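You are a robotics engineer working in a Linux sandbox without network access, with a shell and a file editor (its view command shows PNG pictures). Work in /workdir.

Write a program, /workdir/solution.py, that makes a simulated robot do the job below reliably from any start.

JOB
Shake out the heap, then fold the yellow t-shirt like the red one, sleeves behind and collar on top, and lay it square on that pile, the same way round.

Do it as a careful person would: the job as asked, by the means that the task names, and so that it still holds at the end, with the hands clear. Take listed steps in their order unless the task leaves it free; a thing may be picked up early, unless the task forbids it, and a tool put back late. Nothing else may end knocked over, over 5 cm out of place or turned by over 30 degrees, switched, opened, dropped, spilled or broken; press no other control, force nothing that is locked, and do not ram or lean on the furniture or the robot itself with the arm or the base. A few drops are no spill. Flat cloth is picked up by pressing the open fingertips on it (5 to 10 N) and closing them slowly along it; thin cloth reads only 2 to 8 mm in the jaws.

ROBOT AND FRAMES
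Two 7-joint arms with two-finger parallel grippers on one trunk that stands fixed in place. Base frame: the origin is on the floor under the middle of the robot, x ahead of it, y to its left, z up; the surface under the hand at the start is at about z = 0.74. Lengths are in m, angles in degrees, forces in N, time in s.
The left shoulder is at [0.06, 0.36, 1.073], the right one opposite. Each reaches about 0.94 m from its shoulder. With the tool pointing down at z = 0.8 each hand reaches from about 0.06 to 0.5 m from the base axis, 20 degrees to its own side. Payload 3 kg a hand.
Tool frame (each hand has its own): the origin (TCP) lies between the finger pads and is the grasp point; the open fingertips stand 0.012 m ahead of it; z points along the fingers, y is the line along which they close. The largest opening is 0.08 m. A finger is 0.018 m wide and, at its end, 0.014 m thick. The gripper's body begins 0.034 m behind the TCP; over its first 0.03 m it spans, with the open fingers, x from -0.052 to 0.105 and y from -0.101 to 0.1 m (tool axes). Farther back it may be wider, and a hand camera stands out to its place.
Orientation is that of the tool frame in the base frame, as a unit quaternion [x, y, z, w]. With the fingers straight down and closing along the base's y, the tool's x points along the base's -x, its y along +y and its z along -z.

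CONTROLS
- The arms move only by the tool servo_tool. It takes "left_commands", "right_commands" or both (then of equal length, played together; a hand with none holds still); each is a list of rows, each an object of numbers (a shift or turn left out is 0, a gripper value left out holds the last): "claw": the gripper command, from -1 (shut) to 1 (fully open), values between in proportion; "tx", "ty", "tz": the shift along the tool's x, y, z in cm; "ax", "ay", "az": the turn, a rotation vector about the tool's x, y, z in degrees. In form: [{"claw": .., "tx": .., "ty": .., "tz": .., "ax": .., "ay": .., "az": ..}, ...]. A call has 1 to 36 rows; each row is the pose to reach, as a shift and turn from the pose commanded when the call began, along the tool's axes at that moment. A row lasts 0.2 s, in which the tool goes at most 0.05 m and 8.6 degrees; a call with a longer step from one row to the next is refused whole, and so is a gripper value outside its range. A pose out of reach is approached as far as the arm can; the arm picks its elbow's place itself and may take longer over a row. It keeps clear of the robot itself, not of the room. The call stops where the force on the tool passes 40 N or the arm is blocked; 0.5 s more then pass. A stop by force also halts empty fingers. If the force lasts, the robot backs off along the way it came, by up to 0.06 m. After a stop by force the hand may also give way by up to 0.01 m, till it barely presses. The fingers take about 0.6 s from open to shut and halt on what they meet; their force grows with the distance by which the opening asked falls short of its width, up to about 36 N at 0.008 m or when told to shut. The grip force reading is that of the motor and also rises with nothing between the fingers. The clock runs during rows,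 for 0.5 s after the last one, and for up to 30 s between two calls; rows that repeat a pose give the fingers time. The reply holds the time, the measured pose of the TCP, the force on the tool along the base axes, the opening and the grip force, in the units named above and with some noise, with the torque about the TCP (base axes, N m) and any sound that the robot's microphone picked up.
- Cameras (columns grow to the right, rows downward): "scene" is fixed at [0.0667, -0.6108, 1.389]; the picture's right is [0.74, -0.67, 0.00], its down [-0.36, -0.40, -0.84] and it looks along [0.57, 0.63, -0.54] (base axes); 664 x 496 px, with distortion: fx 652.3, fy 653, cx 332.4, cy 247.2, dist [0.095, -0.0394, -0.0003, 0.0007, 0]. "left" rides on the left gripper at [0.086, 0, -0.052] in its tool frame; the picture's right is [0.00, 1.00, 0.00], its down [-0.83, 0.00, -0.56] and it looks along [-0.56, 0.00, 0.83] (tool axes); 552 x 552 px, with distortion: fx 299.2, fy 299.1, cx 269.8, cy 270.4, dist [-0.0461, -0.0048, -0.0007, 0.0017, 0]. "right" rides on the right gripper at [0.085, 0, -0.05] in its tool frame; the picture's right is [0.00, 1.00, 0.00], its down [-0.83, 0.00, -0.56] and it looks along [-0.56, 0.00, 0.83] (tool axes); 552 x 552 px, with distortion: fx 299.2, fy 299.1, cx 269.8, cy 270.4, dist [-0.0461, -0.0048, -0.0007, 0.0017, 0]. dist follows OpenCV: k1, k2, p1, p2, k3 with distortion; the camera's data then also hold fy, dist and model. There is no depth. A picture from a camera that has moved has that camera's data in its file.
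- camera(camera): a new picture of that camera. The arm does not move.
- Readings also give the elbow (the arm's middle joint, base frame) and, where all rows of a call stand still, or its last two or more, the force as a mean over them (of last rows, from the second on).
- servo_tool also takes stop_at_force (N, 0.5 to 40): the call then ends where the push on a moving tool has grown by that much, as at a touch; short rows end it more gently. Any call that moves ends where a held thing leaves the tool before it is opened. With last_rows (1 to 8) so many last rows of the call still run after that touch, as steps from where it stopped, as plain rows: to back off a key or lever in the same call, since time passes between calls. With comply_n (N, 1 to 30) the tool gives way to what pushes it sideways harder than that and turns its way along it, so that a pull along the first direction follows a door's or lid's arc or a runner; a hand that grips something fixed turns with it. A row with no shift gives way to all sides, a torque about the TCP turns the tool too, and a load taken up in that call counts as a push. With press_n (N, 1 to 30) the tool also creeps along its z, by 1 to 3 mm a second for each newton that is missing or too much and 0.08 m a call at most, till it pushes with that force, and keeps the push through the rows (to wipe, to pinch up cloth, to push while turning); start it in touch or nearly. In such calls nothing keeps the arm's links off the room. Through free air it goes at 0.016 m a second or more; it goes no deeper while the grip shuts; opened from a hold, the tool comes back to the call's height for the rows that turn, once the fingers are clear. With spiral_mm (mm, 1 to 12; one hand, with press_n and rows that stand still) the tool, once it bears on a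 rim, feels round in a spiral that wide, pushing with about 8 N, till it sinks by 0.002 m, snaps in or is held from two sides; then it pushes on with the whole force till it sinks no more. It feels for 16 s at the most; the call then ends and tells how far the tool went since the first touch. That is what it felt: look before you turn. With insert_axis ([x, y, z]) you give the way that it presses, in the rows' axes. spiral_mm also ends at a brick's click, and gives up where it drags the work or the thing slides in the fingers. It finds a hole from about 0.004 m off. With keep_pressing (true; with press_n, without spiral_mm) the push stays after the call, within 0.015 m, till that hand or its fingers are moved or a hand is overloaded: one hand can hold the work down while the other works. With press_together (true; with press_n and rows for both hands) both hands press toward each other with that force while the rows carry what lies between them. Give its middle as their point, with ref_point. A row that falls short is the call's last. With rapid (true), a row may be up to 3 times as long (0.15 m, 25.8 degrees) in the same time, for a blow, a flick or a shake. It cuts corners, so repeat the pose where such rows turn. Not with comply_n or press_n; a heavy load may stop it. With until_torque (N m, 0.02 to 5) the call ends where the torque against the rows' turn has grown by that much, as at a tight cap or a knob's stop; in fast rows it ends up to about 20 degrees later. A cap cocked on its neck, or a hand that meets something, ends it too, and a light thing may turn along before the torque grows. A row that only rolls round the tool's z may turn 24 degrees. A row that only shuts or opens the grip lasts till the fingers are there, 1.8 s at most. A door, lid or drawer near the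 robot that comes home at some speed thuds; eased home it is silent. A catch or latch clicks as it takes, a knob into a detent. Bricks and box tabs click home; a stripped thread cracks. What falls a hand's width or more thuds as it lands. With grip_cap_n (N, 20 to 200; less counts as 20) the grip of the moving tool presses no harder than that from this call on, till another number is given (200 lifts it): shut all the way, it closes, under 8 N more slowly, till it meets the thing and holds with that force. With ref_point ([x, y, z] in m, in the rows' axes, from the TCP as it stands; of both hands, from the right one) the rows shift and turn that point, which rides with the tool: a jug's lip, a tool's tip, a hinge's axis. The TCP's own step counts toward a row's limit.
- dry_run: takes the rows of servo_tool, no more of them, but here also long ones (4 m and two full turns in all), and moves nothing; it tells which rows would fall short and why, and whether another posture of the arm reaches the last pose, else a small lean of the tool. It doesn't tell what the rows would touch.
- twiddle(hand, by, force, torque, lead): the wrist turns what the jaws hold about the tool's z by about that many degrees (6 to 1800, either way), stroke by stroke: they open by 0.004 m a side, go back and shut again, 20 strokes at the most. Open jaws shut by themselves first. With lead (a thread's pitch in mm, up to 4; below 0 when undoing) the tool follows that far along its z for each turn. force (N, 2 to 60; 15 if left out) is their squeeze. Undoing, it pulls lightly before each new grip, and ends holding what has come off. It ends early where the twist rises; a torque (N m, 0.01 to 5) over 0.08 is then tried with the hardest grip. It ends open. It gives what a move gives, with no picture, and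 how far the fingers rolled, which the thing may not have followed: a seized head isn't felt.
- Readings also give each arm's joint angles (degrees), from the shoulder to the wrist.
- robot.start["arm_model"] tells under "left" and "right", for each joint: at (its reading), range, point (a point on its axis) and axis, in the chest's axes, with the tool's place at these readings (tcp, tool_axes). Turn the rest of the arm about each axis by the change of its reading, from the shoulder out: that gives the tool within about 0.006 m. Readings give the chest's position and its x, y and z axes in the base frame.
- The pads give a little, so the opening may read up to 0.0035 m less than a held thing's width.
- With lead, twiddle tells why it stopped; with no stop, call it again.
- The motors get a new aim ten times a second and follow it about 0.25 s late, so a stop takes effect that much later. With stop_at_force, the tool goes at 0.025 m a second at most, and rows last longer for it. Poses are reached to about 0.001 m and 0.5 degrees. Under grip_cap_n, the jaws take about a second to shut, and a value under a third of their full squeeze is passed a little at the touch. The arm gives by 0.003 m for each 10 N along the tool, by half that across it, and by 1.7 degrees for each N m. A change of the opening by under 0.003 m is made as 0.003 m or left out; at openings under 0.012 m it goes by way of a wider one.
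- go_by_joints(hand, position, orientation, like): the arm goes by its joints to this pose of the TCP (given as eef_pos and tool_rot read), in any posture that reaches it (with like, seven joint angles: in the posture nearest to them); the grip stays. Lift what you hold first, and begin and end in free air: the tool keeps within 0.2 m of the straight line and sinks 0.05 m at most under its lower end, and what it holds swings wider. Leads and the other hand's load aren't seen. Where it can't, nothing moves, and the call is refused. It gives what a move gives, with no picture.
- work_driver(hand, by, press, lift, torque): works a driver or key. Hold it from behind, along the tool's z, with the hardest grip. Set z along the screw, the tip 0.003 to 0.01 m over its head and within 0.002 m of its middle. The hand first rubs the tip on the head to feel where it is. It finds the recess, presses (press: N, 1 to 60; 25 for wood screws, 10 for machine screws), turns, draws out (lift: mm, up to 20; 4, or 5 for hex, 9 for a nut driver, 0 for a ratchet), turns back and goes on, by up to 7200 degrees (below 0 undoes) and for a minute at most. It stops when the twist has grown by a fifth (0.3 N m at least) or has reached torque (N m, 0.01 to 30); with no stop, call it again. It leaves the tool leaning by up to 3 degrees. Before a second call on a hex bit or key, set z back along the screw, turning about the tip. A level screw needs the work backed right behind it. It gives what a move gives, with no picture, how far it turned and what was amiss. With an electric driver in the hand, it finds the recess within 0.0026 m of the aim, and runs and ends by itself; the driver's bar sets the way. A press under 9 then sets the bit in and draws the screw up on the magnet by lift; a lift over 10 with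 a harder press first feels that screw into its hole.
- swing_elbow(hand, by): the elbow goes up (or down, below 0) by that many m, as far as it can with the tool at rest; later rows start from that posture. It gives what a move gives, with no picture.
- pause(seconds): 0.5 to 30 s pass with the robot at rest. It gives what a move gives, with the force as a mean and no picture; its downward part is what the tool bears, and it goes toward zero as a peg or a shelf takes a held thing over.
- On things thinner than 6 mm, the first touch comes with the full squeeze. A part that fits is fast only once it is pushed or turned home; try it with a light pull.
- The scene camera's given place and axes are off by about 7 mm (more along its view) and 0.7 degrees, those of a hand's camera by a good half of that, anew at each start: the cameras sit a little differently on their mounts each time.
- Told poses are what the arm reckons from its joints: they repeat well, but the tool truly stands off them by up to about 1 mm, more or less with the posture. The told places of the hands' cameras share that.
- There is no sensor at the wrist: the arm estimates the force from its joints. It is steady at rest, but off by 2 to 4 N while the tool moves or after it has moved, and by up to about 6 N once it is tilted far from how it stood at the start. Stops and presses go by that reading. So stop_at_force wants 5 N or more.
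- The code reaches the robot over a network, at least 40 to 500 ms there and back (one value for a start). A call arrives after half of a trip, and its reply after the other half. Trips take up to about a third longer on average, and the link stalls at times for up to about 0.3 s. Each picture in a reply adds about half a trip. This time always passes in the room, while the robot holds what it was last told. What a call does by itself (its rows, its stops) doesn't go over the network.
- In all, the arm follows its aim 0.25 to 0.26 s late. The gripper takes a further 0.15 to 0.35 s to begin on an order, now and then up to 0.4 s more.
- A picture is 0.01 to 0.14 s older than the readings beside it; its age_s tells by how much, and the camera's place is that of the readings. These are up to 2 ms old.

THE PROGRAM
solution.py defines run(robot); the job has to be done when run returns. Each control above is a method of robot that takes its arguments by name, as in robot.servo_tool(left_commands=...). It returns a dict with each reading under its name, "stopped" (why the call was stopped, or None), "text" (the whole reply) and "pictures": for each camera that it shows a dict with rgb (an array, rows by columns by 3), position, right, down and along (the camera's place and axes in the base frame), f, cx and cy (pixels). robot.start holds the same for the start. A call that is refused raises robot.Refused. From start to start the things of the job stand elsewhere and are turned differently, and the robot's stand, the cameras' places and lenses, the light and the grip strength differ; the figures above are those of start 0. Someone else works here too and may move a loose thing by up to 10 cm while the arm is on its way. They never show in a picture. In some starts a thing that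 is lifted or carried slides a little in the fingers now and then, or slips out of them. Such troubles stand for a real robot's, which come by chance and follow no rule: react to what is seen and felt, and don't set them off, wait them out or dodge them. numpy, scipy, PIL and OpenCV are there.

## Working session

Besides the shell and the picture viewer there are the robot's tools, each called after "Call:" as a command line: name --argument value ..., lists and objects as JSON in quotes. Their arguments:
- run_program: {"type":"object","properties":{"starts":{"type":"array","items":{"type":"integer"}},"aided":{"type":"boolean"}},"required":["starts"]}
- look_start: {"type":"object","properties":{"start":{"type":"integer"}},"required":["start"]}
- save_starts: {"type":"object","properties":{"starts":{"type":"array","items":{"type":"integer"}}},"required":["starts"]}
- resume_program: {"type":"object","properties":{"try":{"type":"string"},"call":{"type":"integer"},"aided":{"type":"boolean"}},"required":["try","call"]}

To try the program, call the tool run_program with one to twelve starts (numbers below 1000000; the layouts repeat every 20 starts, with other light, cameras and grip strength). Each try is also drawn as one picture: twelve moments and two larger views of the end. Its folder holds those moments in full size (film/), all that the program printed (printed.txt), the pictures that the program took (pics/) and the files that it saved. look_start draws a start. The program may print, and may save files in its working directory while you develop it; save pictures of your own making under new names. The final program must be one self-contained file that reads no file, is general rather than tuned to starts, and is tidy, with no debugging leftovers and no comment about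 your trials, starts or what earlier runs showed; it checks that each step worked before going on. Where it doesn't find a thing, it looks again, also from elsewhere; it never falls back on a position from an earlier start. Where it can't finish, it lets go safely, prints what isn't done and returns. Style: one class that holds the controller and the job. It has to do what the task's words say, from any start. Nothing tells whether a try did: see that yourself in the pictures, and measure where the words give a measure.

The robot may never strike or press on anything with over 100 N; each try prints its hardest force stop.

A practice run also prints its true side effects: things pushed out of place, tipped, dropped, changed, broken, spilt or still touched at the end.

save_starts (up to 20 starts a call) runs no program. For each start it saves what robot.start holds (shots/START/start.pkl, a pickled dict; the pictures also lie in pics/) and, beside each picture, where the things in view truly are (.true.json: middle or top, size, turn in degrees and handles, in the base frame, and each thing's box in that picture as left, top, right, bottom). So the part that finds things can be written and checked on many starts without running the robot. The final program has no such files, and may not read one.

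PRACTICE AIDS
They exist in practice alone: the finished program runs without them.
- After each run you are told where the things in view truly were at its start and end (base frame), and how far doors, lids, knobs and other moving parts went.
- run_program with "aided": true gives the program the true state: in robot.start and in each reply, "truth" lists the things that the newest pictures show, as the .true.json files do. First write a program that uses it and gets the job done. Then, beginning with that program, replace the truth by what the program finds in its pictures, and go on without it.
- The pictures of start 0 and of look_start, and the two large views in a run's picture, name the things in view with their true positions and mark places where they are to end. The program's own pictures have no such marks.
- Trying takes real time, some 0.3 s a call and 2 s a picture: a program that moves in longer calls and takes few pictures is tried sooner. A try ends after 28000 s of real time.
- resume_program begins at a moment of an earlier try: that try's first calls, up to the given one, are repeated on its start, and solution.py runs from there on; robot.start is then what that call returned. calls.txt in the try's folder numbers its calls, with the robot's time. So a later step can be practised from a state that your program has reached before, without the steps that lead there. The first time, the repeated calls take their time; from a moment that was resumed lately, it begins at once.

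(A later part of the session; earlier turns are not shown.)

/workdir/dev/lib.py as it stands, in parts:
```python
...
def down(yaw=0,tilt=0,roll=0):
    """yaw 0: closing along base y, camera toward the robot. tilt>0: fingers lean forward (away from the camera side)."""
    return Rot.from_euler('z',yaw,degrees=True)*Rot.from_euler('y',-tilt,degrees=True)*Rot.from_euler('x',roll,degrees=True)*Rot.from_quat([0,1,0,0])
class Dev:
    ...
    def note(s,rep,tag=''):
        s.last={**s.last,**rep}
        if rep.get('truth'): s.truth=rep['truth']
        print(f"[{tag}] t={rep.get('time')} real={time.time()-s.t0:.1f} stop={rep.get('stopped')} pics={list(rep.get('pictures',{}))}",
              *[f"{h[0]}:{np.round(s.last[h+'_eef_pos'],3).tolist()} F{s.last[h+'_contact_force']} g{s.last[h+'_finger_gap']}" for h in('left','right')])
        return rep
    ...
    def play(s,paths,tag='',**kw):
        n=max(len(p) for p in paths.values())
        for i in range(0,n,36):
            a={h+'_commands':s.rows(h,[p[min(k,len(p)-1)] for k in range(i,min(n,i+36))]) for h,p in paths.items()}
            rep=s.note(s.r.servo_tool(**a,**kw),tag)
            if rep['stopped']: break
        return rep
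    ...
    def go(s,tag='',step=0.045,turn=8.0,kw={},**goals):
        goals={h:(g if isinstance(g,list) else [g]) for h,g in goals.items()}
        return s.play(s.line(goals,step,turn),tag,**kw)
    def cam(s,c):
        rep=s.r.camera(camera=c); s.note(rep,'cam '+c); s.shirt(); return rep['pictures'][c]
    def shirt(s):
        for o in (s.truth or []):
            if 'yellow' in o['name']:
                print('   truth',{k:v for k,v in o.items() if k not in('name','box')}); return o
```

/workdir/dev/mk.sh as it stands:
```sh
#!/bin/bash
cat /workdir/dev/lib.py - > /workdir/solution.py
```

View /workdir/runs/003_start0/film.png

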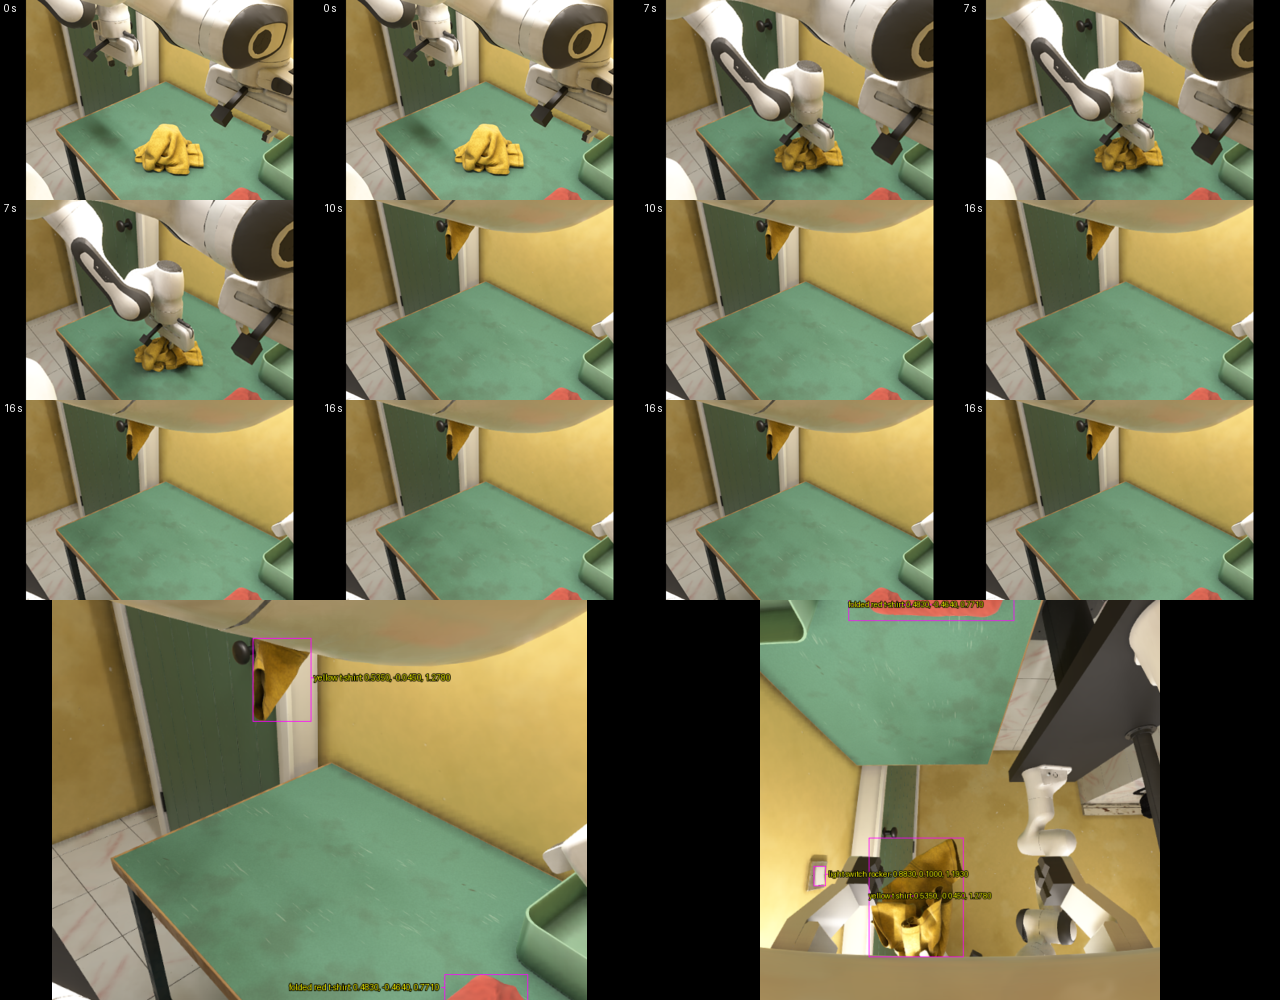

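```bash
cd /workdir/runs/003_start0; head -c 5000 printed.txt; cat calls.txt | cut -c1-200; ls film pics
```

```text
[{'name': 'yellow t-shirt', 'centre': [0.53, -0.13, 0.772], 'corners': [[0.429, -0.079, 0.743], [0.578, -0.248, 0.748], [0.628, -0.174, 0.742], [0.459, -0.031, 0.744]], 'top_z': 0.851, 'own_corners': [[0.451, -0.135, 0.741], [0.523, -0.126, 0.741], [0.58, -0.229, 0.741], [0.475, -0.054, 0.741]], 'lies_open': 0.2, 'neck': [0.614, -0.152, 0.745]}, {'name': 'folded red t-shirt', 'centre': [0.483, -0.464, 0.771], 'size': [0.189, 0.229, 0.021], 'yaw': -95.0, 'tilt': 0, 'foot_top_z': [0.761, 0.782]}, {'name': 'folded blue t-shirt', 'centre': [0.493, -0.466, 0.75], 'size': [0.189, 0.229, 0.021], 'yaw': -98.0, 'tilt': 0, 'foot_top_z': [0.738, 0.762]}, {'name': 'green washing tub', 'centre': [0.77, -0.53, 0.782], 'size': [0.3, 0.224, 0.085], 'yaw': -93.0, 'tilt': 0, 'foot_top_z': [0.74, 0.825]}]
['Refused', 'start']
[above] t=2.3 real=2.7 stop=None pics=[] l:[0.531, -0.129, 0.921] F[-0.8, 1.6, 0.2] g0.08 r:[0.401, -0.5, 1.1] F[-0.2, -1.0, -0.4] g0.08
time: 2.3
left_eef_pos: [0.5308, -0.1288, 0.9206]
left_tool_rot: [0.001, 1.0, 0.0, 0.001]
left_contact_force: [-0.8, 1.6, 0.2]
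left_ft_torque: [-0.12, 0.02, 0.0]
left_finger_gap: 0.08
left_grasp_force: 0.0
left_joint angles: [39.8, 32.1, 7.4, 96.0, -5.0, 52.2, 49.0]
left_elbow: [0.2359, 0.1999, 1.2969]
right_eef_pos: [0.4006, -0.4996, 1.1002]
right_tool_rot: [0.0, 1.0, 0.0, 0.0]
right_contact_force: [-0.2, -1.0, -0.4]
right_ft_torque: [-0.18, -0.04, -0.15]
right_finger_gap: 0.08
right_grasp_force: 0.0
right_joint angles: [-12.2, -33.9, -8.8, 146.6, -5.4, 67.1, -17.5]
right_elbow: [-0.0492, -0.349, 1.381]
left joints allow a turn about the tool's z of: [280.0, -100.0]
right joints allow a turn about the tool's z of: [190.0, -240.0]
chest position: [-0.0002, -0.0002, 1.073]
chest axes: [[1.0, 0.0, 0.0], [0.0, 1.0, 0.0], [0.0, 0.0, 1.0]] dict_keys(['stopped', 'text', 'time', 'left_eef_pos', 'left_tool_rot', 'left_contact_force', 'left_ft_torque', 'left_finger_gap', 'left_grasp_force', 'left_joint angles', 'left_elbow', 'right_eef_pos', 'right_tool_rot', 'right_contact_force', 'right_ft_torque', 'right_finger_gap', 'right_grasp_force', 'right_joint angles', 'right_elbow', "left joints allow a turn about the tool's z of", "right joints allow a turn about the tool's z of", 'chest position', 'chest axes', 'truth', 'pictures'])
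[down] t=4.2 real=14.1 stop=None pics=[] l:[0.529, -0.131, 0.8] F[-0.8, 0.9, 0.7] g0.08 r:[0.401, -0.499, 1.1] F[-0.4, -1.1, -0.4] g0.08
[shut] t=6.5 real=34.0 stop=None pics=[] l:[0.529, -0.131, 0.799] F[0.1, 1.9, 1.1] g0.0086 r:[0.401, -0.499, 1.1] F[-0.4, -0.7, -0.4] g0.08
[lift] t=10.4 real=66.9 stop=None pics=[] l:[0.521, -0.048, 1.35] F[-1.3, 1.5, -1.0] g0.0086 r:[0.448, -0.501, 1.15] F[-2.5, 1.0, -1.7] g0.08
[cam scene] t=None real=68.5 stop=None pics=['scene'] l:[0.521, -0.048, 1.35] F[-1.3, 1.5, -1.0] g0.0086 r:[0.448, -0.501, 1.15] F[-2.5, 1.0, -1.7] g0.08
   truth {'centre': [0.535, -0.045, 1.278], 'corners': [[0.449, -0.044, 1.106], [0.436, -0.077, 1.176], [0.644, -0.077, 1.242], [0.642, -0.02, 1.272]], 'top_z': 1.392, 'own_corners': [[0.489, -0.077, 1.198], [0.53, -0.044, 1.248], [0.633, -0.07, 1.235], [0.471, -0.039, 1.09]], 'lies_open': 0.12, 'neck': [0.64, -0.02, 1.263]}
[cam right] t=None real=70.4 stop=None pics=['right'] l:[0.521, -0.048, 1.35] F[-1.3, 1.5, -1.0] g0.0086 r:[0.448, -0.501, 1.15] F[-2.5, 1.0, -1.7] g0.08
   truth {'centre': [0.535, -0.045, 1.278], 'corners': [[0.449, -0.044, 1.106], [0.436, -0.078, 1.176], [0.644, -0.078, 1.243], [0.641, -0.02, 1.272]], 'top_z': 1.392, 'own_corners': [[0.489, -0.077, 1.198], [0.53, -0.044, 1.248], [0.633, -0.071, 1.235], [0.471, -0.04, 1.089]], 'lies_open': 0.13, 'neck': [0.639, -0.02, 1.262]}
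[cam left] t=None real=71.9 stop=None pics=['left'] l:[0.521, -0.048, 1.35] F[-1.3, 1.5, -1.0] g0.0086 r:[0.448, -0.501, 1.15] F[-2.5, 1.0, -1.7] g0.08
   truth {'centre': [0.535, -0.045, 1.278], 'corners': [[0.449, -0.045, 1.106], [0.438, -0.079, 1.176], [0.644, -0.078, 1.243], [0.641, -0.02, 1.272]], 'top_z': 1.392, 'own_corners': [[0.49, -0.078, 1.198], [0.53, -0.045, 1.248], [0.633, -0.072, 1.235], [0.471, -0.04, 1.089]], 'lies_open': 0.12, 'neck': [0.639, -0.02, 1.262]}
[pause] t=16.2 real=106.5 stop=None pics=[] l:[0.521, -0.048, 1.35] F[-1.2, 1.5, -1.0] g0.0086 r:[0.449, -0.501, 1.15] F[-2.6, 1.2, -1.7] g0.08
[cam right] t=None real=108.6 stop=None pics=['right'] l:[0.521, -0.048, 1.35] F[-1.2, 1.5, -1.0] g0.0086 r:[0.449, -0.501, 1.15] F[-2.6, 1.2, -1.7] g0.08
   truth {'centre': [0.535, -0.045, 1.278], 'corners': [[0.45, -0.044, 1.106], [0.439, -0.079, 1.176], [0.644, -0.078, 1.243], [0.642, -0.02, 1.272]], 'top_z': 1.391, 'own_corners': [[0.49, -0.078, 1.198], [0.53, -0.044, 1.248], [0.633, -0.071, 1.235], [0.471, -0.039, 1.089]], 'lies_open': 0.12, 'neck': [0.64, -0.02, 1.263]}
1 2.3 s servo_tool
2 4.2 s servo_tool
3 6.5 s servo_tool
4 10.4 s servo_tool
5 10.5 s camera
6 10.6 s camera
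7 10.6 s camera
8 16.2 s pause
9 16.3 s camera
film:
00_0s.png
01_0s.png
02_7s.png
03_7s.png
04_7s.png
05_10s.png
06_10s.png
07_16s.png
08_16s.png
09_16s.png
10_16s.png
11_16s.png

pics:
000_left.json
000_left.png
000_right.json
000_right.png
000_scene.json
000_scene.png
006_scene.json
006_scene.png
007_right.json
007_right.png
008_left.json
008_left.png
011_right.json
011_right.png
```

```bash
cd /workdir; cat > dev/mont.py <<'EOF'
import sys,glob,os
from PIL import Image,ImageDraw
def mont(files,out,w=552,cols=3):
    ims=[Image.open(f).convert('RGB') for f in files]
    h=max(int(im.size[1]*w/im.size[0]) for im in ims)
    cols=min(cols,len(ims)); rows=(len(ims)+cols-1)//cols
    M=Image.new('RGB',(w*cols,h*rows))
    for i,(f,im) in enumerate(zip(files,ims)):
        im=im.resize((w,int(im.size[1]*w/im.size[0])),Image.LANCZOS)
        ImageDraw.Draw(im).text((3,3),'/'.join(f.split('/')[-3:]).replace('/pics/',' '),fill=(255,0,255))
        M.paste(im,((i%cols)*w,(i//cols)*h))
    M.save(out)
if __name__=='__main__':
    mont(sys.argv[3:],'/workdir/pics/m.png',int(sys.argv[1]),int(sys.argv[2]))
EOF
python3 dev/mont.py 700 2 runs/003_start0/pics/007_right.png runs/003_start0/pics/008_left.png
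```

```text
(no output)
```

View /workdir/pics/m.png

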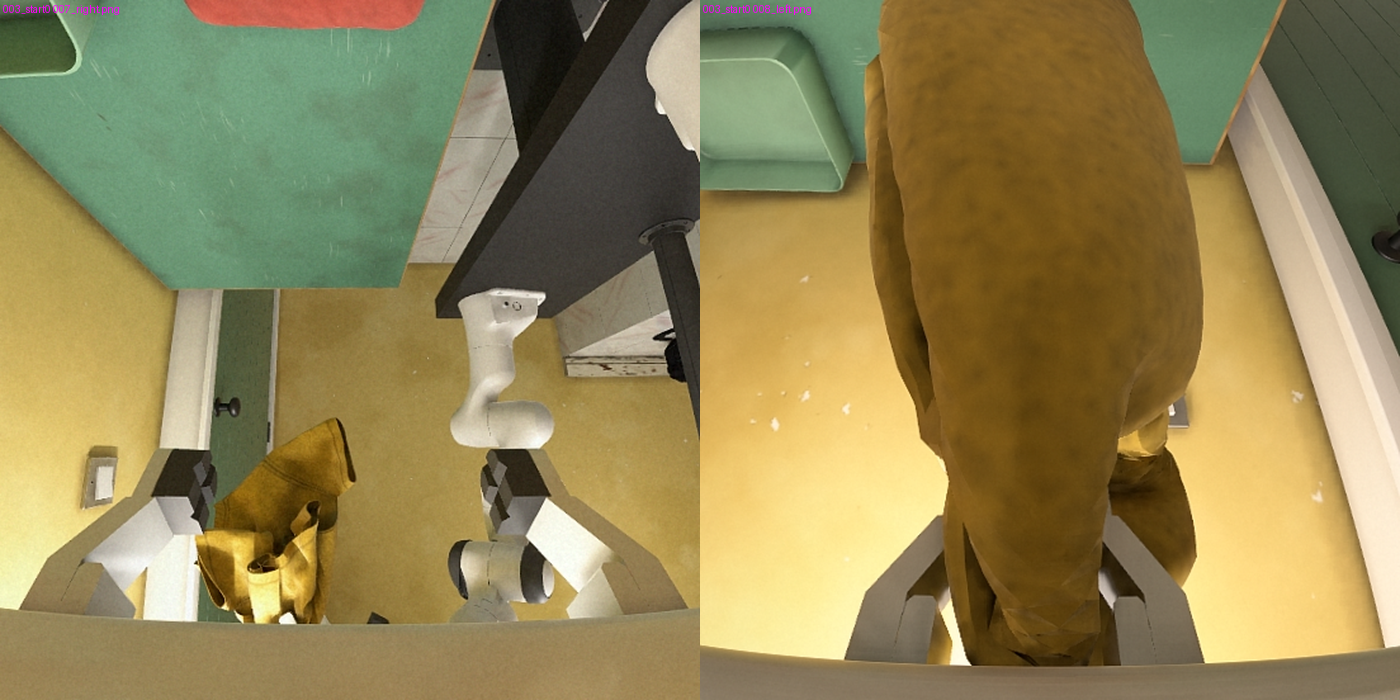

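```bash
which gcc g++ cc clang tcc rustc go as ld make node java; python3 --version; python3 - <<'EOF'
import pkgutil; print(sorted(m.name for m in pkgutil.iter_modules() if 'site-packages' in str(m.module_finder) or 'dist-packages' in str(m.module_finder)))
import cv2; print([l for l in cv2.getBuildInformation().split('\n') if any(k in l for k in ('To be built','OpenCL','Dispatched'))])
EOF
lscpu | egrep 'Model name|Flags|MHz'; df -h /workdir
```

```text
Python 3.13.15
['OpenGL', 'PIL', 'absl', 'etils', 'fsspec', 'glfw', 'importlib_resources', 'mujoco', 'numpy', 'scipy', 'typing_extensions', 'zipp']
['    Dispatched code generation:  SSE4_1 SSE4_2 AVX FP16 AVX2 AVX512_SKX', '    To be built:                 calib3d core dnn features2d flann gapi highgui imgcodecs imgproc ml objdetect photo python3 stitching video videoio', '  OpenCL:                        YES (no extra features)']
Filesystem      Size  Used Avail Use% Mounted on
/dev/vda        252G  1.5G   80G   2% /which: no gcc in (/usr/local/sbin:/usr/local/bin:/usr/sbin:/usr/bin:/sbin:/bin)
which: no g++ in (/usr/local/sbin:/usr/local/bin:/usr/sbin:/usr/bin:/sbin:/bin)
which: no cc in (/usr/local/sbin:/usr/local/bin:/usr/sbin:/usr/bin:/sbin:/bin)
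which: no clang in (/usr/local/sbin:/usr/local/bin:/usr/sbin:/usr/bin:/sbin:/bin)
which: no tcc in (/usr/local/sbin:/usr/local/bin:/usr/sbin:/usr/bin:/sbin:/bin)
which: no rustc in (/usr/local/sbin:/usr/local/bin:/usr/sbin:/usr/bin:/sbin:/bin)
which: no go in (/usr/local/sbin:/usr/local/bin:/usr/sbin:/usr/bin:/sbin:/bin)
which: no as in (/usr/local/sbin:/usr/local/bin:/usr/sbin:/usr/bin:/sbin:/bin)
which: no ld in (/usr/local/sbin:/usr/local/bin:/usr/sbin:/usr/bin:/sbin:/bin)
which: no make in (/usr/local/sbin:/usr/local/bin:/usr/sbin:/usr/bin:/sbin:/bin)
which: no node in (/usr/local/sbin:/usr/local/bin:/usr/sbin:/usr/bin:/sbin:/bin)
which: no java in (/usr/local/sbin:/usr/local/bin:/usr/sbin:/usr/bin:/sbin:/bin)
bash: lscpu: command not found
```

```bash
cd /workdir && cat >> dev/lib.py <<'EOF'
    def pinch(s,grips,opening=0.05,z0=0.765,force=7,tag='pinch'):
        """grips: hand -> (xy,R)"""
        c=opening/0.04-1
        s.go(tag+' above',step=0.1,turn=20,kw=dict(rapid=True),**{h:[([*xy,z0+0.10],R,c),([*xy,z0+0.10],R,c),([*xy,z0+0.03],R,c)] for h,(xy,R) in grips.items()})
        s.go(tag+' down',kw=dict(stop_at_force=7),**{h:([*xy,0.747],R,c) for h,(xy,R) in grips.items()})
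        a={h+'_commands':[dict(claw=c,tx=0.001*i) for i in range(2)]+[dict(claw=c+(-1-c)*min(1,(i+1)/5),tx=0.002+0.001*i) for i in range(7)] for h in grips}
        s.note(s.r.servo_tool(**a,press_n=force),tag+' shut')
    def look(s,h='left',xy=(0.56,-0.05),z=1.25,other=None,yaw=0):
        g={h:([*xy,z],down(yaw,-20),1)}
        o='right' if h=='left' else 'left'
        g[o]=other or ([0.42,-0.5 if o=='right' else 0.4,1.1],down(0),1)
        s.go('look',step=0.1,turn=20,kw=dict(rapid=True),**g)
        return s.cam(h)
EOF
dev/mk.sh <<'EOF'
def run(robot):
    d=Dev(robot); o=d.shirt()
    c=np.array(o['centre'][:2]); oc=np.array(o['own_corners'])[:,:2]
    p=oc[2]; u=(p-c)/np.linalg.norm(p-c)
    p=p-0.015*u
    yaw=np.degrees(np.arctan2(u[1],u[0]))-90; yaw=(yaw+90)%180-90
    h='right'
    d.go('park',step=0.1,kw=dict(rapid=True),left=([0.45,0.35,1.1],None,1))
    d.pinch({h:(p,down(yaw))})
    d.go('lift',step=0.06,kw=dict(rapid=True),right=[([*p,0.95],None,-1),([0.5,-0.12,1.40],down(0,20),-1)],left=([0.45,0.35,1.2],down(-90,40),1))
    d.cam('left')
    zs=[1.30,1.42,1.30,1.42,1.30,1.42,1.42]
    d.play({'right':[([0.5,-0.12,z],down(0,20),-1) for z in zs for _ in range(1)]},'shake',rapid=True)
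    d.cam('left')
    d.go('lay',step=0.07,turn=15,kw=dict(rapid=True),right=[([0.5,0.05,1.38],None,-1),([0.52,0.0,1.25],None,-1),([0.52,-0.34,0.80],down(0),-1)],left=([0.45,0.40,1.2],down(0),1))
    d.go('rel',step=0.1,kw=dict(rapid=True),right=[(None,None,1),([0.52,-0.34,0.9],None,1)])
    d.look()
EOF
```

```text
(no output)
```

Call:
run_program --starts '[0,5,2,16]' --aided true

```text
start 0: the program ran to its end; ended at 33 s after 12 calls; force stops 0; side effects: none; picture: runs/004_start0/film.png
truly, at the start (base frame, m): yellow t-shirt middle [0.53, -0.13, 0.772], its own corners (two of the hem, then the upper outer ends) [[0.451, -0.135, 0.741], [0.523, -0.126, 0.741], [0.58, -0.229, 0.741], [0.475, -0.054, 0.741]], the middle of its top edge [0.614, -0.152, 0.745], 20% lying open; folded red t-shirt middle [0.483, -0.464, 0.771], turned -95.0 degrees; folded blue t-shirt middle [0.493, -0.466, 0.75], turned -98.0 degrees; green washing tub middle [0.77, -0.53, 0.782], turned -93.0 degrees
truly, at the end (base frame, m): yellow t-shirt middle [0.53, -0.17, 0.758], its own corners (two of the hem, then the upper outer ends) [[0.509, -0.007, 0.742], [0.58, -0.143, 0.747], [0.555, -0.354, 0.747], [0.607, 0.002, 0.741]], the middle of its top edge [0.54, -0.217, 0.742], 34% lying open; folded red t-shirt middle [0.483, -0.464, 0.771], turned -95.0 degrees; folded blue t-shirt middle [0.493, -0.466, 0.75], turned -98.0 degrees
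ight hand): the force on the tool changed by as much as was asked; the commanded pose now lies on the row's line, as far along as the tool got pics=[] l:[0.45, 0.349, 1.1] F[0.4, 1.6, 0.4] g0.08 r:[0.574, -0.215, 0.76] F[0.4, -1.7, 0.5] g0.05
[pinch shut] t=14.4 real=161.1 stop=None pics=[] l:[0.45, 0.349, 1.1] F[1.4, 1.3, -0.2] g0.08 r:[0.574, -0.214, 0.756] F[-2.9, 2.5, 7.9] g0.0034
[lift] t=19.3 real=223.9 stop=None pics=[] l:[0.45, 0.35, 1.2] F[-0.5, 0.6, -2.6] g0.08 r:[0.5, -0.118, 1.396] F[-1.5, 0.2, -1.4] g0.003
[cam left] t=None real=225.5 stop=None pics=['left'] l:[0.45, 0.35, 1.2] F[-0.5, 0.6, -2.6] g0.08 r:[0.5, -0.118, 1.396] F[-1.5, 0.2, -1.4] g0.003
   truth {'centre': [0.511, -0.102, 1.15], 'corners': [[0.425, -0.109, 1.041], [0.523, -0.189, 1.113], [0.566, -0.082, 0.951], [0.477, -0.021, 1.025]], 'top_z': 1.409, 'own_corners': [[0.469, -0.063, 0.945], [0.545, -0.152, 1.096], [0.508, -0.128, 1.375], [0.551, -0.097, 0.945]], 'lies_open': 0.11, 'neck': [0.489, -0.157, 1.16]}
[shake] t=21.9 real=254.1 stop=None pics=[] l:[0.45, 0.35, 1.2] F[0.2, -0.2, -0.7] g0.08 r:[0.5, -0.12, 1.42] F[-1.6, 0.6, -3.0] g0.003
[cam left] t=None real=256.4 stop=None pics=['left'] l:[0.45, 0.35, 1.2] F[0.2, -0.2, -0.7] g0.08 r:[0.5, -0.12, 1.42] F[-1.6, 0.6, -3.0] g0.003
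   truth {'centre': [0.519, -0.115, 1.171], 'corners': [[0.452, -0.158, 1.067], [0.548, -0.171, 1.146], [0.586, -0.096, 1.004], [0.483, -0.056, 1.038]], 'top_z': 1.432, 'own_corners': [[0.481, -0.104, 0.958], [0.574, -0.125, 1.121], [0.508, -0.13, 1.399], [0.561, -0.091, 0.966]], 'lies_open': 0.09, 'neck': [0.51, -0.165, 1.181]}
[lay] t=27.1 real=297.5 stop=None pics=[] l:[0.45, 0.4, 1.2] F[-0.9, 0.9, 1.4] g0.08 r:[0.518, -0.34, 0.801] F[0.6, 0.1, -1.5] g0.003
[rel] t=29.8 real=315.2 stop=None pics=[] l:[0.45, 0.4, 1.2] F[-1.1, -0.3, 0.7] g0.08 r:[0.521, -0.34, 0.899] F[-0.5, 1.0, -0.3] g0.08
[look] t=32.5 real=317.9 stop=None pics=[] l:[0.555, -0.034, 1.248] F[-1.3, 0.3, 0.7] g0.08 r:[0.42, -0.501, 1.099] F[0.7, 0.3, -1.4] g0.08
[cam left] t=None real=319.6 stop=None pics=['left'] l:[0.555, -0.034, 1.248] F[-1.3, 0.3, 0.7] g0.08 r:[0.42, -0.501, 1.099] F[0.7, 0.3, -1.4] g0.08
   truth {'centre': [0.53, -0.17, 0.758], 'corners': [[0.489, -0.325, 0.761], [0.566, -0.359, 0.75], [0.611, 0.019, 0.751], [0.488, -0.014, 0.751]], 'top_z': 0.799, 'own_corners': [[0.509, -0.007, 0.742], [0.58, -0.143, 0.747], [0.555, -0.354, 0.747], [0.607, 0.002, 0.741]], 'lies_open': 0.34, 'neck': [0.54, -0.217, 0.742]}

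start 5: the program ran to its end; ended at 31 s after 12 calls; force stops 0; side effects: none; picture: runs/004_start5/film.png
truly, at the start (base frame, m): yellow t-shirt middle [0.474, -0.149, 0.772], its own corners (two of the hem, then the upper outer ends) [[0.553, -0.144, 0.741], [0.481, -0.154, 0.741], [0.425, -0.051, 0.741], [0.529, -0.226, 0.741]], the middle of its top edge [0.39, -0.127, 0.745], 20% lying open; folded red t-shirt middle [0.433, -0.584, 0.771], turned -68.0 degrees; folded blue t-shirt middle [0.441, -0.576, 0.75], turned -70.0 degrees
truly, at the end (base frame, m): yellow t-shirt middle [0.479, -0.177, 0.762], its own corners (two of the hem, then the upper outer ends) [[0.527, -0.071, 0.742], [0.455, -0.105, 0.777], [0.537, -0.369, 0.769], [0.443, -0.02, 0.756]], the middle of its top edge [0.498, -0.179, 0.769], 27% lying open; folded red t-shirt middle [0.433, -0.584, 0.771], turned -68.0 degrees; folded blue t-shirt middle [0.441, -0.576, 0.75], turned -70.0 degrees
truly, parts that move: light switch rocker turns from -7 (shut) to 7 (open) degrees: 7 at the start, 7 to 7 on the way, 7 at the end
 the force on the tool changed by as much as was asked; the commanded pose now lies on the row's line, as far along as the tool got pics=[] l:[0.45, 0.35, 1.1] F[2.3, -3.1, -2.0] g0.08 r:[0.433, -0.064, 0.76] F[-2.6, -3.5, 2.9] g0.0499
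[pinch shut] t=14.8 real=178.9 stop=None pics=[] l:[0.45, 0.35, 1.1] F[2.4, -3.2, -2.0] g0.08 r:[0.433, -0.065, 0.757] F[-0.6, -4.5, 7.2] g0.0031
[lift] t=19.6 real=235.2 stop=None pics=[] l:[0.45, 0.35, 1.2] F[2.4, -1.0, -2.3] g0.08 r:[0.5, -0.12, 1.398] F[-0.4, -1.2, -0.6] g0.0028
[cam left] t=None real=237.5 stop=None pics=['left'] l:[0.45, 0.35, 1.2] F[2.4, -1.0, -2.3] g0.08 r:[0.5, -0.12, 1.398] F[-0.4, -1.2, -0.6] g0.0028
   truth {'centre': [0.497, -0.138, 1.151], 'corners': [[0.43, -0.181, 0.948], [0.528, -0.213, 1.026], [0.572, -0.095, 1.071], [0.49, -0.072, 1.077]], 'top_z': 1.409, 'own_corners': [[0.532, -0.175, 0.946], [0.478, -0.096, 1.097], [0.5, -0.101, 1.373], [0.445, -0.162, 0.946]], 'lies_open': 0.11, 'neck': [0.538, -0.093, 1.154]}
[shake] t=22.3 real=264.3 stop=None pics=[] l:[0.45, 0.35, 1.2] F[1.9, -1.4, -1.6] g0.08 r:[0.5, -0.12, 1.421] F[-2.1, -3.3, 1.4] g0.0028
[cam left] t=None real=266.7 stop=None pics=['left'] l:[0.45, 0.35, 1.2] F[1.9, -1.4, -1.6] g0.08 r:[0.5, -0.12, 1.421] F[-2.1, -3.3, 1.4] g0.0028
   truth {'centre': [0.483, -0.121, 1.171], 'corners': [[0.402, -0.128, 0.969], [0.471, -0.186, 1.04], [0.564, -0.116, 1.089], [0.459, -0.071, 1.05]], 'top_z': 1.432, 'own_corners': [[0.495, -0.144, 0.959], [0.466, -0.08, 1.12], [0.499, -0.101, 1.396], [0.424, -0.117, 0.97]], 'lies_open': 0.09, 'neck': [0.539, -0.113, 1.175]}
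[lay] t=26.8 real=302.8 stop=None pics=[] l:[0.45, 0.4, 1.2] F[2.0, -2.6, -0.8] g0.08 r:[0.518, -0.341, 0.8] F[-3.0, -1.4, 1.3] g0.0028
[rel] t=28.6 real=315.9 stop=None pics=[] l:[0.45, 0.4, 1.2] F[0.4, -1.3, 0.0] g0.08 r:[0.521, -0.341, 0.9] F[-3.5, -4.2, 0.0] g0.08
[look] t=31.2 real=320.5 stop=None pics=[] l:[0.556, -0.032, 1.248] F[1.3, -1.2, -0.5] g0.08 r:[0.42, -0.499, 1.1] F[-2.7, -3.5, -0.1] g0.08
[cam left] t=None real=322.0 stop=None pics=['left'] l:[0.556, -0.032, 1.248] F[1.3, -1.2, -0.5] g0.08 r:[0.42, -0.499, 1.1] F[-2.7, -3.5, -0.1] g0.08
   truth {'centre': [0.479, -0.177, 0.762], 'corners': [[0.424, -0.018, 0.75], [0.49, -0.379, 0.743], [0.542, -0.38, 0.754], [0.521, -0.025, 0.754]], 'top_z': 0.808, 'own_corners': [[0.527, -0.071, 0.742], [0.455, -0.105, 0.777], [0.537, -0.369, 0.769], [0.443, -0.02, 0.756]], 'lies_open': 0.27, 'neck': [0.498, -0.179, 0.769]}

start 2: the program ran to its end; ended at 34 s after 12 calls; force stops 0; side effects: none; picture: runs/004_start2/film.png
truly, at the start (base frame, m): yellow t-shirt middle [0.48, -0.081, 0.772], its own corners (two of the hem, then the upper outer ends) [[0.401, -0.085, 0.741], [0.473, -0.076, 0.741], [0.529, -0.179, 0.741], [0.425, -0.004, 0.741]], the middle of its top edge [0.564, -0.102, 0.745], 20% lying open; folded red t-shirt middle [0.439, -0.422, 0.771], turned -76.0 degrees; folded blue t-shirt middle [0.449, -0.409, 0.75], turned -78.0 degrees; green washing tub middle [0.728, -0.49, 0.782], turned -89.0 degrees
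truly, at the end (base frame, m): yellow t-shirt middle [0.537, -0.155, 0.761], its own corners (two of the hem, then the upper outer ends) [[0.521, 0.019, 0.742], [0.575, -0.146, 0.748], [0.525, -0.343, 0.785], [0.597, -0.015, 0.741]], the middle of its top edge [0.517, -0.192, 0.743], 31% lying open; folded red t-shirt middle [0.439, -0.422, 0.771], turned -76.0 degrees; folded blue t-shirt middle [0.449, -0.409, 0.75], turned -78.0 degrees
ol changed by as much as was asked; the commanded pose now lies on the row's line, as far along as the tool got pics=[] l:[0.45, 0.349, 1.1] F[0.4, -2.1, 0.4] g0.0799 r:[0.523, -0.166, 0.76] F[-0.3, 0.3, 3.6] g0.0499
[pinch shut] t=14.9 real=154.5 stop=None pics=[] l:[0.449, 0.35, 1.1] F[0.4, -2.1, 0.4] g0.0799 r:[0.523, -0.165, 0.756] F[-2.0, 1.1, 7.2] g0.0031
[lift] t=19.9 real=222.5 stop=None pics=[] l:[0.45, 0.35, 1.2] F[-3.4, 1.0, 1.0] g0.0799 r:[0.5, -0.118, 1.397] F[-0.9, -0.5, -2.3] g0.0029
[cam left] t=None real=226.5 stop=None pics=['left'] l:[0.45, 0.35, 1.2] F[-3.4, 1.0, 1.0] g0.0799 r:[0.5, -0.118, 1.397] F[-0.9, -0.5, -2.3] g0.0029
   truth {'centre': [0.525, -0.113, 1.148], 'corners': [[0.454, -0.138, 1.034], [0.543, -0.192, 1.079], [0.592, -0.106, 0.953], [0.508, -0.036, 1.028]], 'top_z': 1.407, 'own_corners': [[0.496, -0.089, 0.937], [0.535, -0.176, 1.097], [0.509, -0.126, 1.382], [0.576, -0.12, 0.947]], 'lies_open': 0.11, 'neck': [0.489, -0.155, 1.158]}
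[shake] t=22.8 real=255.8 stop=None pics=[] l:[0.45, 0.35, 1.2] F[-1.6, 1.4, 0.5] g0.0799 r:[0.5, -0.12, 1.42] F[0.0, -1.2, -1.4] g0.0029
[cam left] t=None real=258.3 stop=None pics=['left'] l:[0.45, 0.35, 1.2] F[-1.6, 1.4, 0.5] g0.0799 r:[0.5, -0.12, 1.42] F[0.0, -1.2, -1.4] g0.0029
   truth {'centre': [0.519, -0.11, 1.164], 'corners': [[0.45, -0.123, 1.047], [0.52, -0.171, 1.071], [0.576, -0.104, 0.965], [0.508, -0.033, 1.045]], 'top_z': 1.426, 'own_corners': [[0.49, -0.08, 0.948], [0.514, -0.156, 1.106], [0.51, -0.128, 1.405], [0.556, -0.111, 0.961]], 'lies_open': 0.09, 'neck': [0.475, -0.128, 1.178]}
[lay] t=28.3 real=301.0 stop=None pics=[] l:[0.45, 0.4, 1.2] F[0.8, -0.2, -0.8] g0.0799 r:[0.52, -0.338, 0.8] F[0.3, -0.5, -0.4] g0.0029
[rel] t=30.2 real=313.7 stop=None pics=[] l:[0.45, 0.4, 1.199] F[0.2, -0.6, 0.0] g0.0799 r:[0.52, -0.339, 0.899] F[2.6, -0.5, -0.3] g0.0799
[look] t=33.5 real=316.7 stop=None pics=[] l:[0.556, -0.032, 1.247] F[-1.5, -2.2, 1.0] g0.0799 r:[0.421, -0.5, 1.1] F[1.2, -1.8, -0.4] g0.0799
[cam left] t=None real=318.6 stop=None pics=['left'] l:[0.556, -0.032, 1.247] F[-1.5, -2.2, 1.0] g0.0799 r:[0.421, -0.5, 1.1] F[1.2, -1.8, -0.4] g0.0799
   truth {'centre': [0.537, -0.155, 0.761], 'corners': [[0.51, -0.345, 0.787], [0.564, -0.347, 0.781], [0.631, -0.005, 0.747], [0.502, 0.015, 0.75]], 'top_z': 0.808, 'own_corners': [[0.521, 0.019, 0.742], [0.575, -0.146, 0.748], [0.525, -0.343, 0.785], [0.597, -0.015, 0.741]], 'lies_open': 0.31, 'neck': [0.517, -0.192, 0.743]}

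start 16: the program ran to its end; ended at 28 s after 12 calls; force stops 0; side effects: none; picture: runs/004_start16/film.png
truly, at the start (base frame, m): yellow t-shirt middle [0.524, -0.149, 0.772], its own corners (two of the hem, then the upper outer ends) [[0.603, -0.144, 0.741], [0.531, -0.154, 0.741], [0.475, -0.051, 0.741], [0.579, -0.226, 0.741]], the middle of its top edge [0.44, -0.127, 0.745], 20% lying open; folded red t-shirt middle [0.453, -0.527, 0.771], turned -89.0 degrees; folded blue t-shirt middle [0.463, -0.523, 0.75], turned -91.0 degrees; green washing tub middle [0.784, -0.555, 0.782], turned -89.0 degrees
truly, at the end (base frame, m): yellow t-shirt middle [0.496, -0.147, 0.762], its own corners (two of the hem, then the upper outer ends) [[0.517, -0.05, 0.741], [0.478, -0.08, 0.785], [0.541, -0.352, 0.763], [0.486, 0.018, 0.741]], the middle of its top edge [0.512, -0.161, 0.756], 28% lying open; folded red t-shirt middle [0.453, -0.527, 0.771], turned -89.0 degrees; folded blue t-shirt middle [0.463, -0.523, 0.75], turned -91.0 degrees
 force on the tool changed by as much as was asked; the commanded pose now lies on the row's line, as far along as the tool got pics=[] l:[0.45, 0.35, 1.1] F[0.8, -1.6, 3.0] g0.0801 r:[0.482, -0.065, 0.76] F[-1.2, -0.2, 3.7] g0.0499
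[pinch shut] t=9.5 real=78.9 stop=None pics=[] l:[0.45, 0.35, 1.1] F[1.4, -1.5, 2.8] g0.0801 r:[0.483, -0.066, 0.756] F[-0.7, -2.8, 7.4] g0.0026
[lift] t=14.5 real=150.8 stop=None pics=[] l:[0.45, 0.35, 1.2] F[-0.2, 0.2, 2.0] g0.0801 r:[0.498, -0.123, 1.397] F[1.2, -0.4, 0.3] g0.0026
[cam left] t=None real=155.3 stop=None pics=['left'] l:[0.45, 0.35, 1.2] F[-0.2, 0.2, 2.0] g0.0801 r:[0.498, -0.123, 1.397] F[1.2, -0.4, 0.3] g0.0026
   truth {'centre': [0.488, -0.124, 1.139], 'corners': [[0.414, -0.112, 1.017], [0.442, -0.205, 1.028], [0.553, -0.138, 1.053], [0.51, -0.064, 0.942]], 'top_z': 1.407, 'own_corners': [[0.454, -0.143, 0.929], [0.517, -0.093, 1.083], [0.51, -0.106, 1.377], [0.514, -0.086, 0.936]], 'lies_open': 0.1, 'neck': [0.501, -0.176, 1.157]}
[shake] t=17.4 real=189.1 stop=None pics=[] l:[0.45, 0.35, 1.2] F[0.3, -0.1, 2.0] g0.0801 r:[0.5, -0.12, 1.421] F[0.5, 0.3, 0.5] g0.0026
[cam left] t=None real=191.4 stop=None pics=['left'] l:[0.45, 0.35, 1.2] F[0.3, -0.1, 2.0] g0.0801 r:[0.5, -0.12, 1.421] F[0.5, 0.3, 0.5] g0.0026
   truth {'centre': [0.487, -0.12, 1.16], 'corners': [[0.427, -0.096, 0.953], [0.45, -0.186, 1.04], [0.555, -0.167, 1.056], [0.494, -0.067, 1.04]], 'top_z': 1.43, 'own_corners': [[0.492, -0.149, 0.947], [0.46, -0.081, 1.107], [0.514, -0.102, 1.402], [0.451, -0.098, 0.958]], 'lies_open': 0.09, 'neck': [0.536, -0.14, 1.174]}
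[lay] t=22.9 real=251.5 stop=None pics=[] l:[0.45, 0.4, 1.2] F[0.3, -0.3, 2.1] g0.0801 r:[0.52, -0.337, 0.799] F[0.2, -0.5, -1.0] g0.0026
[rel] t=24.9 real=268.4 stop=None pics=[] l:[0.45, 0.4, 1.2] F[1.3, -0.6, 3.3] g0.0801 r:[0.52, -0.34, 0.9] F[0.6, 0.7, -1.1] g0.0796
[look] t=27.5 real=274.2 stop=None pics=[] l:[0.556, -0.033, 1.248] F[0.7, -0.2, 0.7] g0.0801 r:[0.42, -0.501, 1.1] F[-0.1, 0.0, -1.3] g0.0796
[cam left] t=None real=275.9 stop=None pics=['left'] l:[0.556, -0.033, 1.248] F[0.7, -0.2, 0.7] g0.0801 r:[0.42, -0.501, 1.1] F[-0.1, 0.0, -1.3] g0.0796
   truth {'centre': [0.496, -0.147, 0.762], 'corners': [[0.467, 0.018, 0.748], [0.502, -0.367, 0.751], [0.542, -0.369, 0.756], [0.522, 0.012, 0.76]], 'top_z': 0.81, 'own_corners': [[0.517, -0.05, 0.741], [0.478, -0.08, 0.785], [0.541, -0.352, 0.763], [0.486, 0.018, 0.741]], 'lies_open': 0.28, 'neck': [0.512, -0.161, 0.756]}
```

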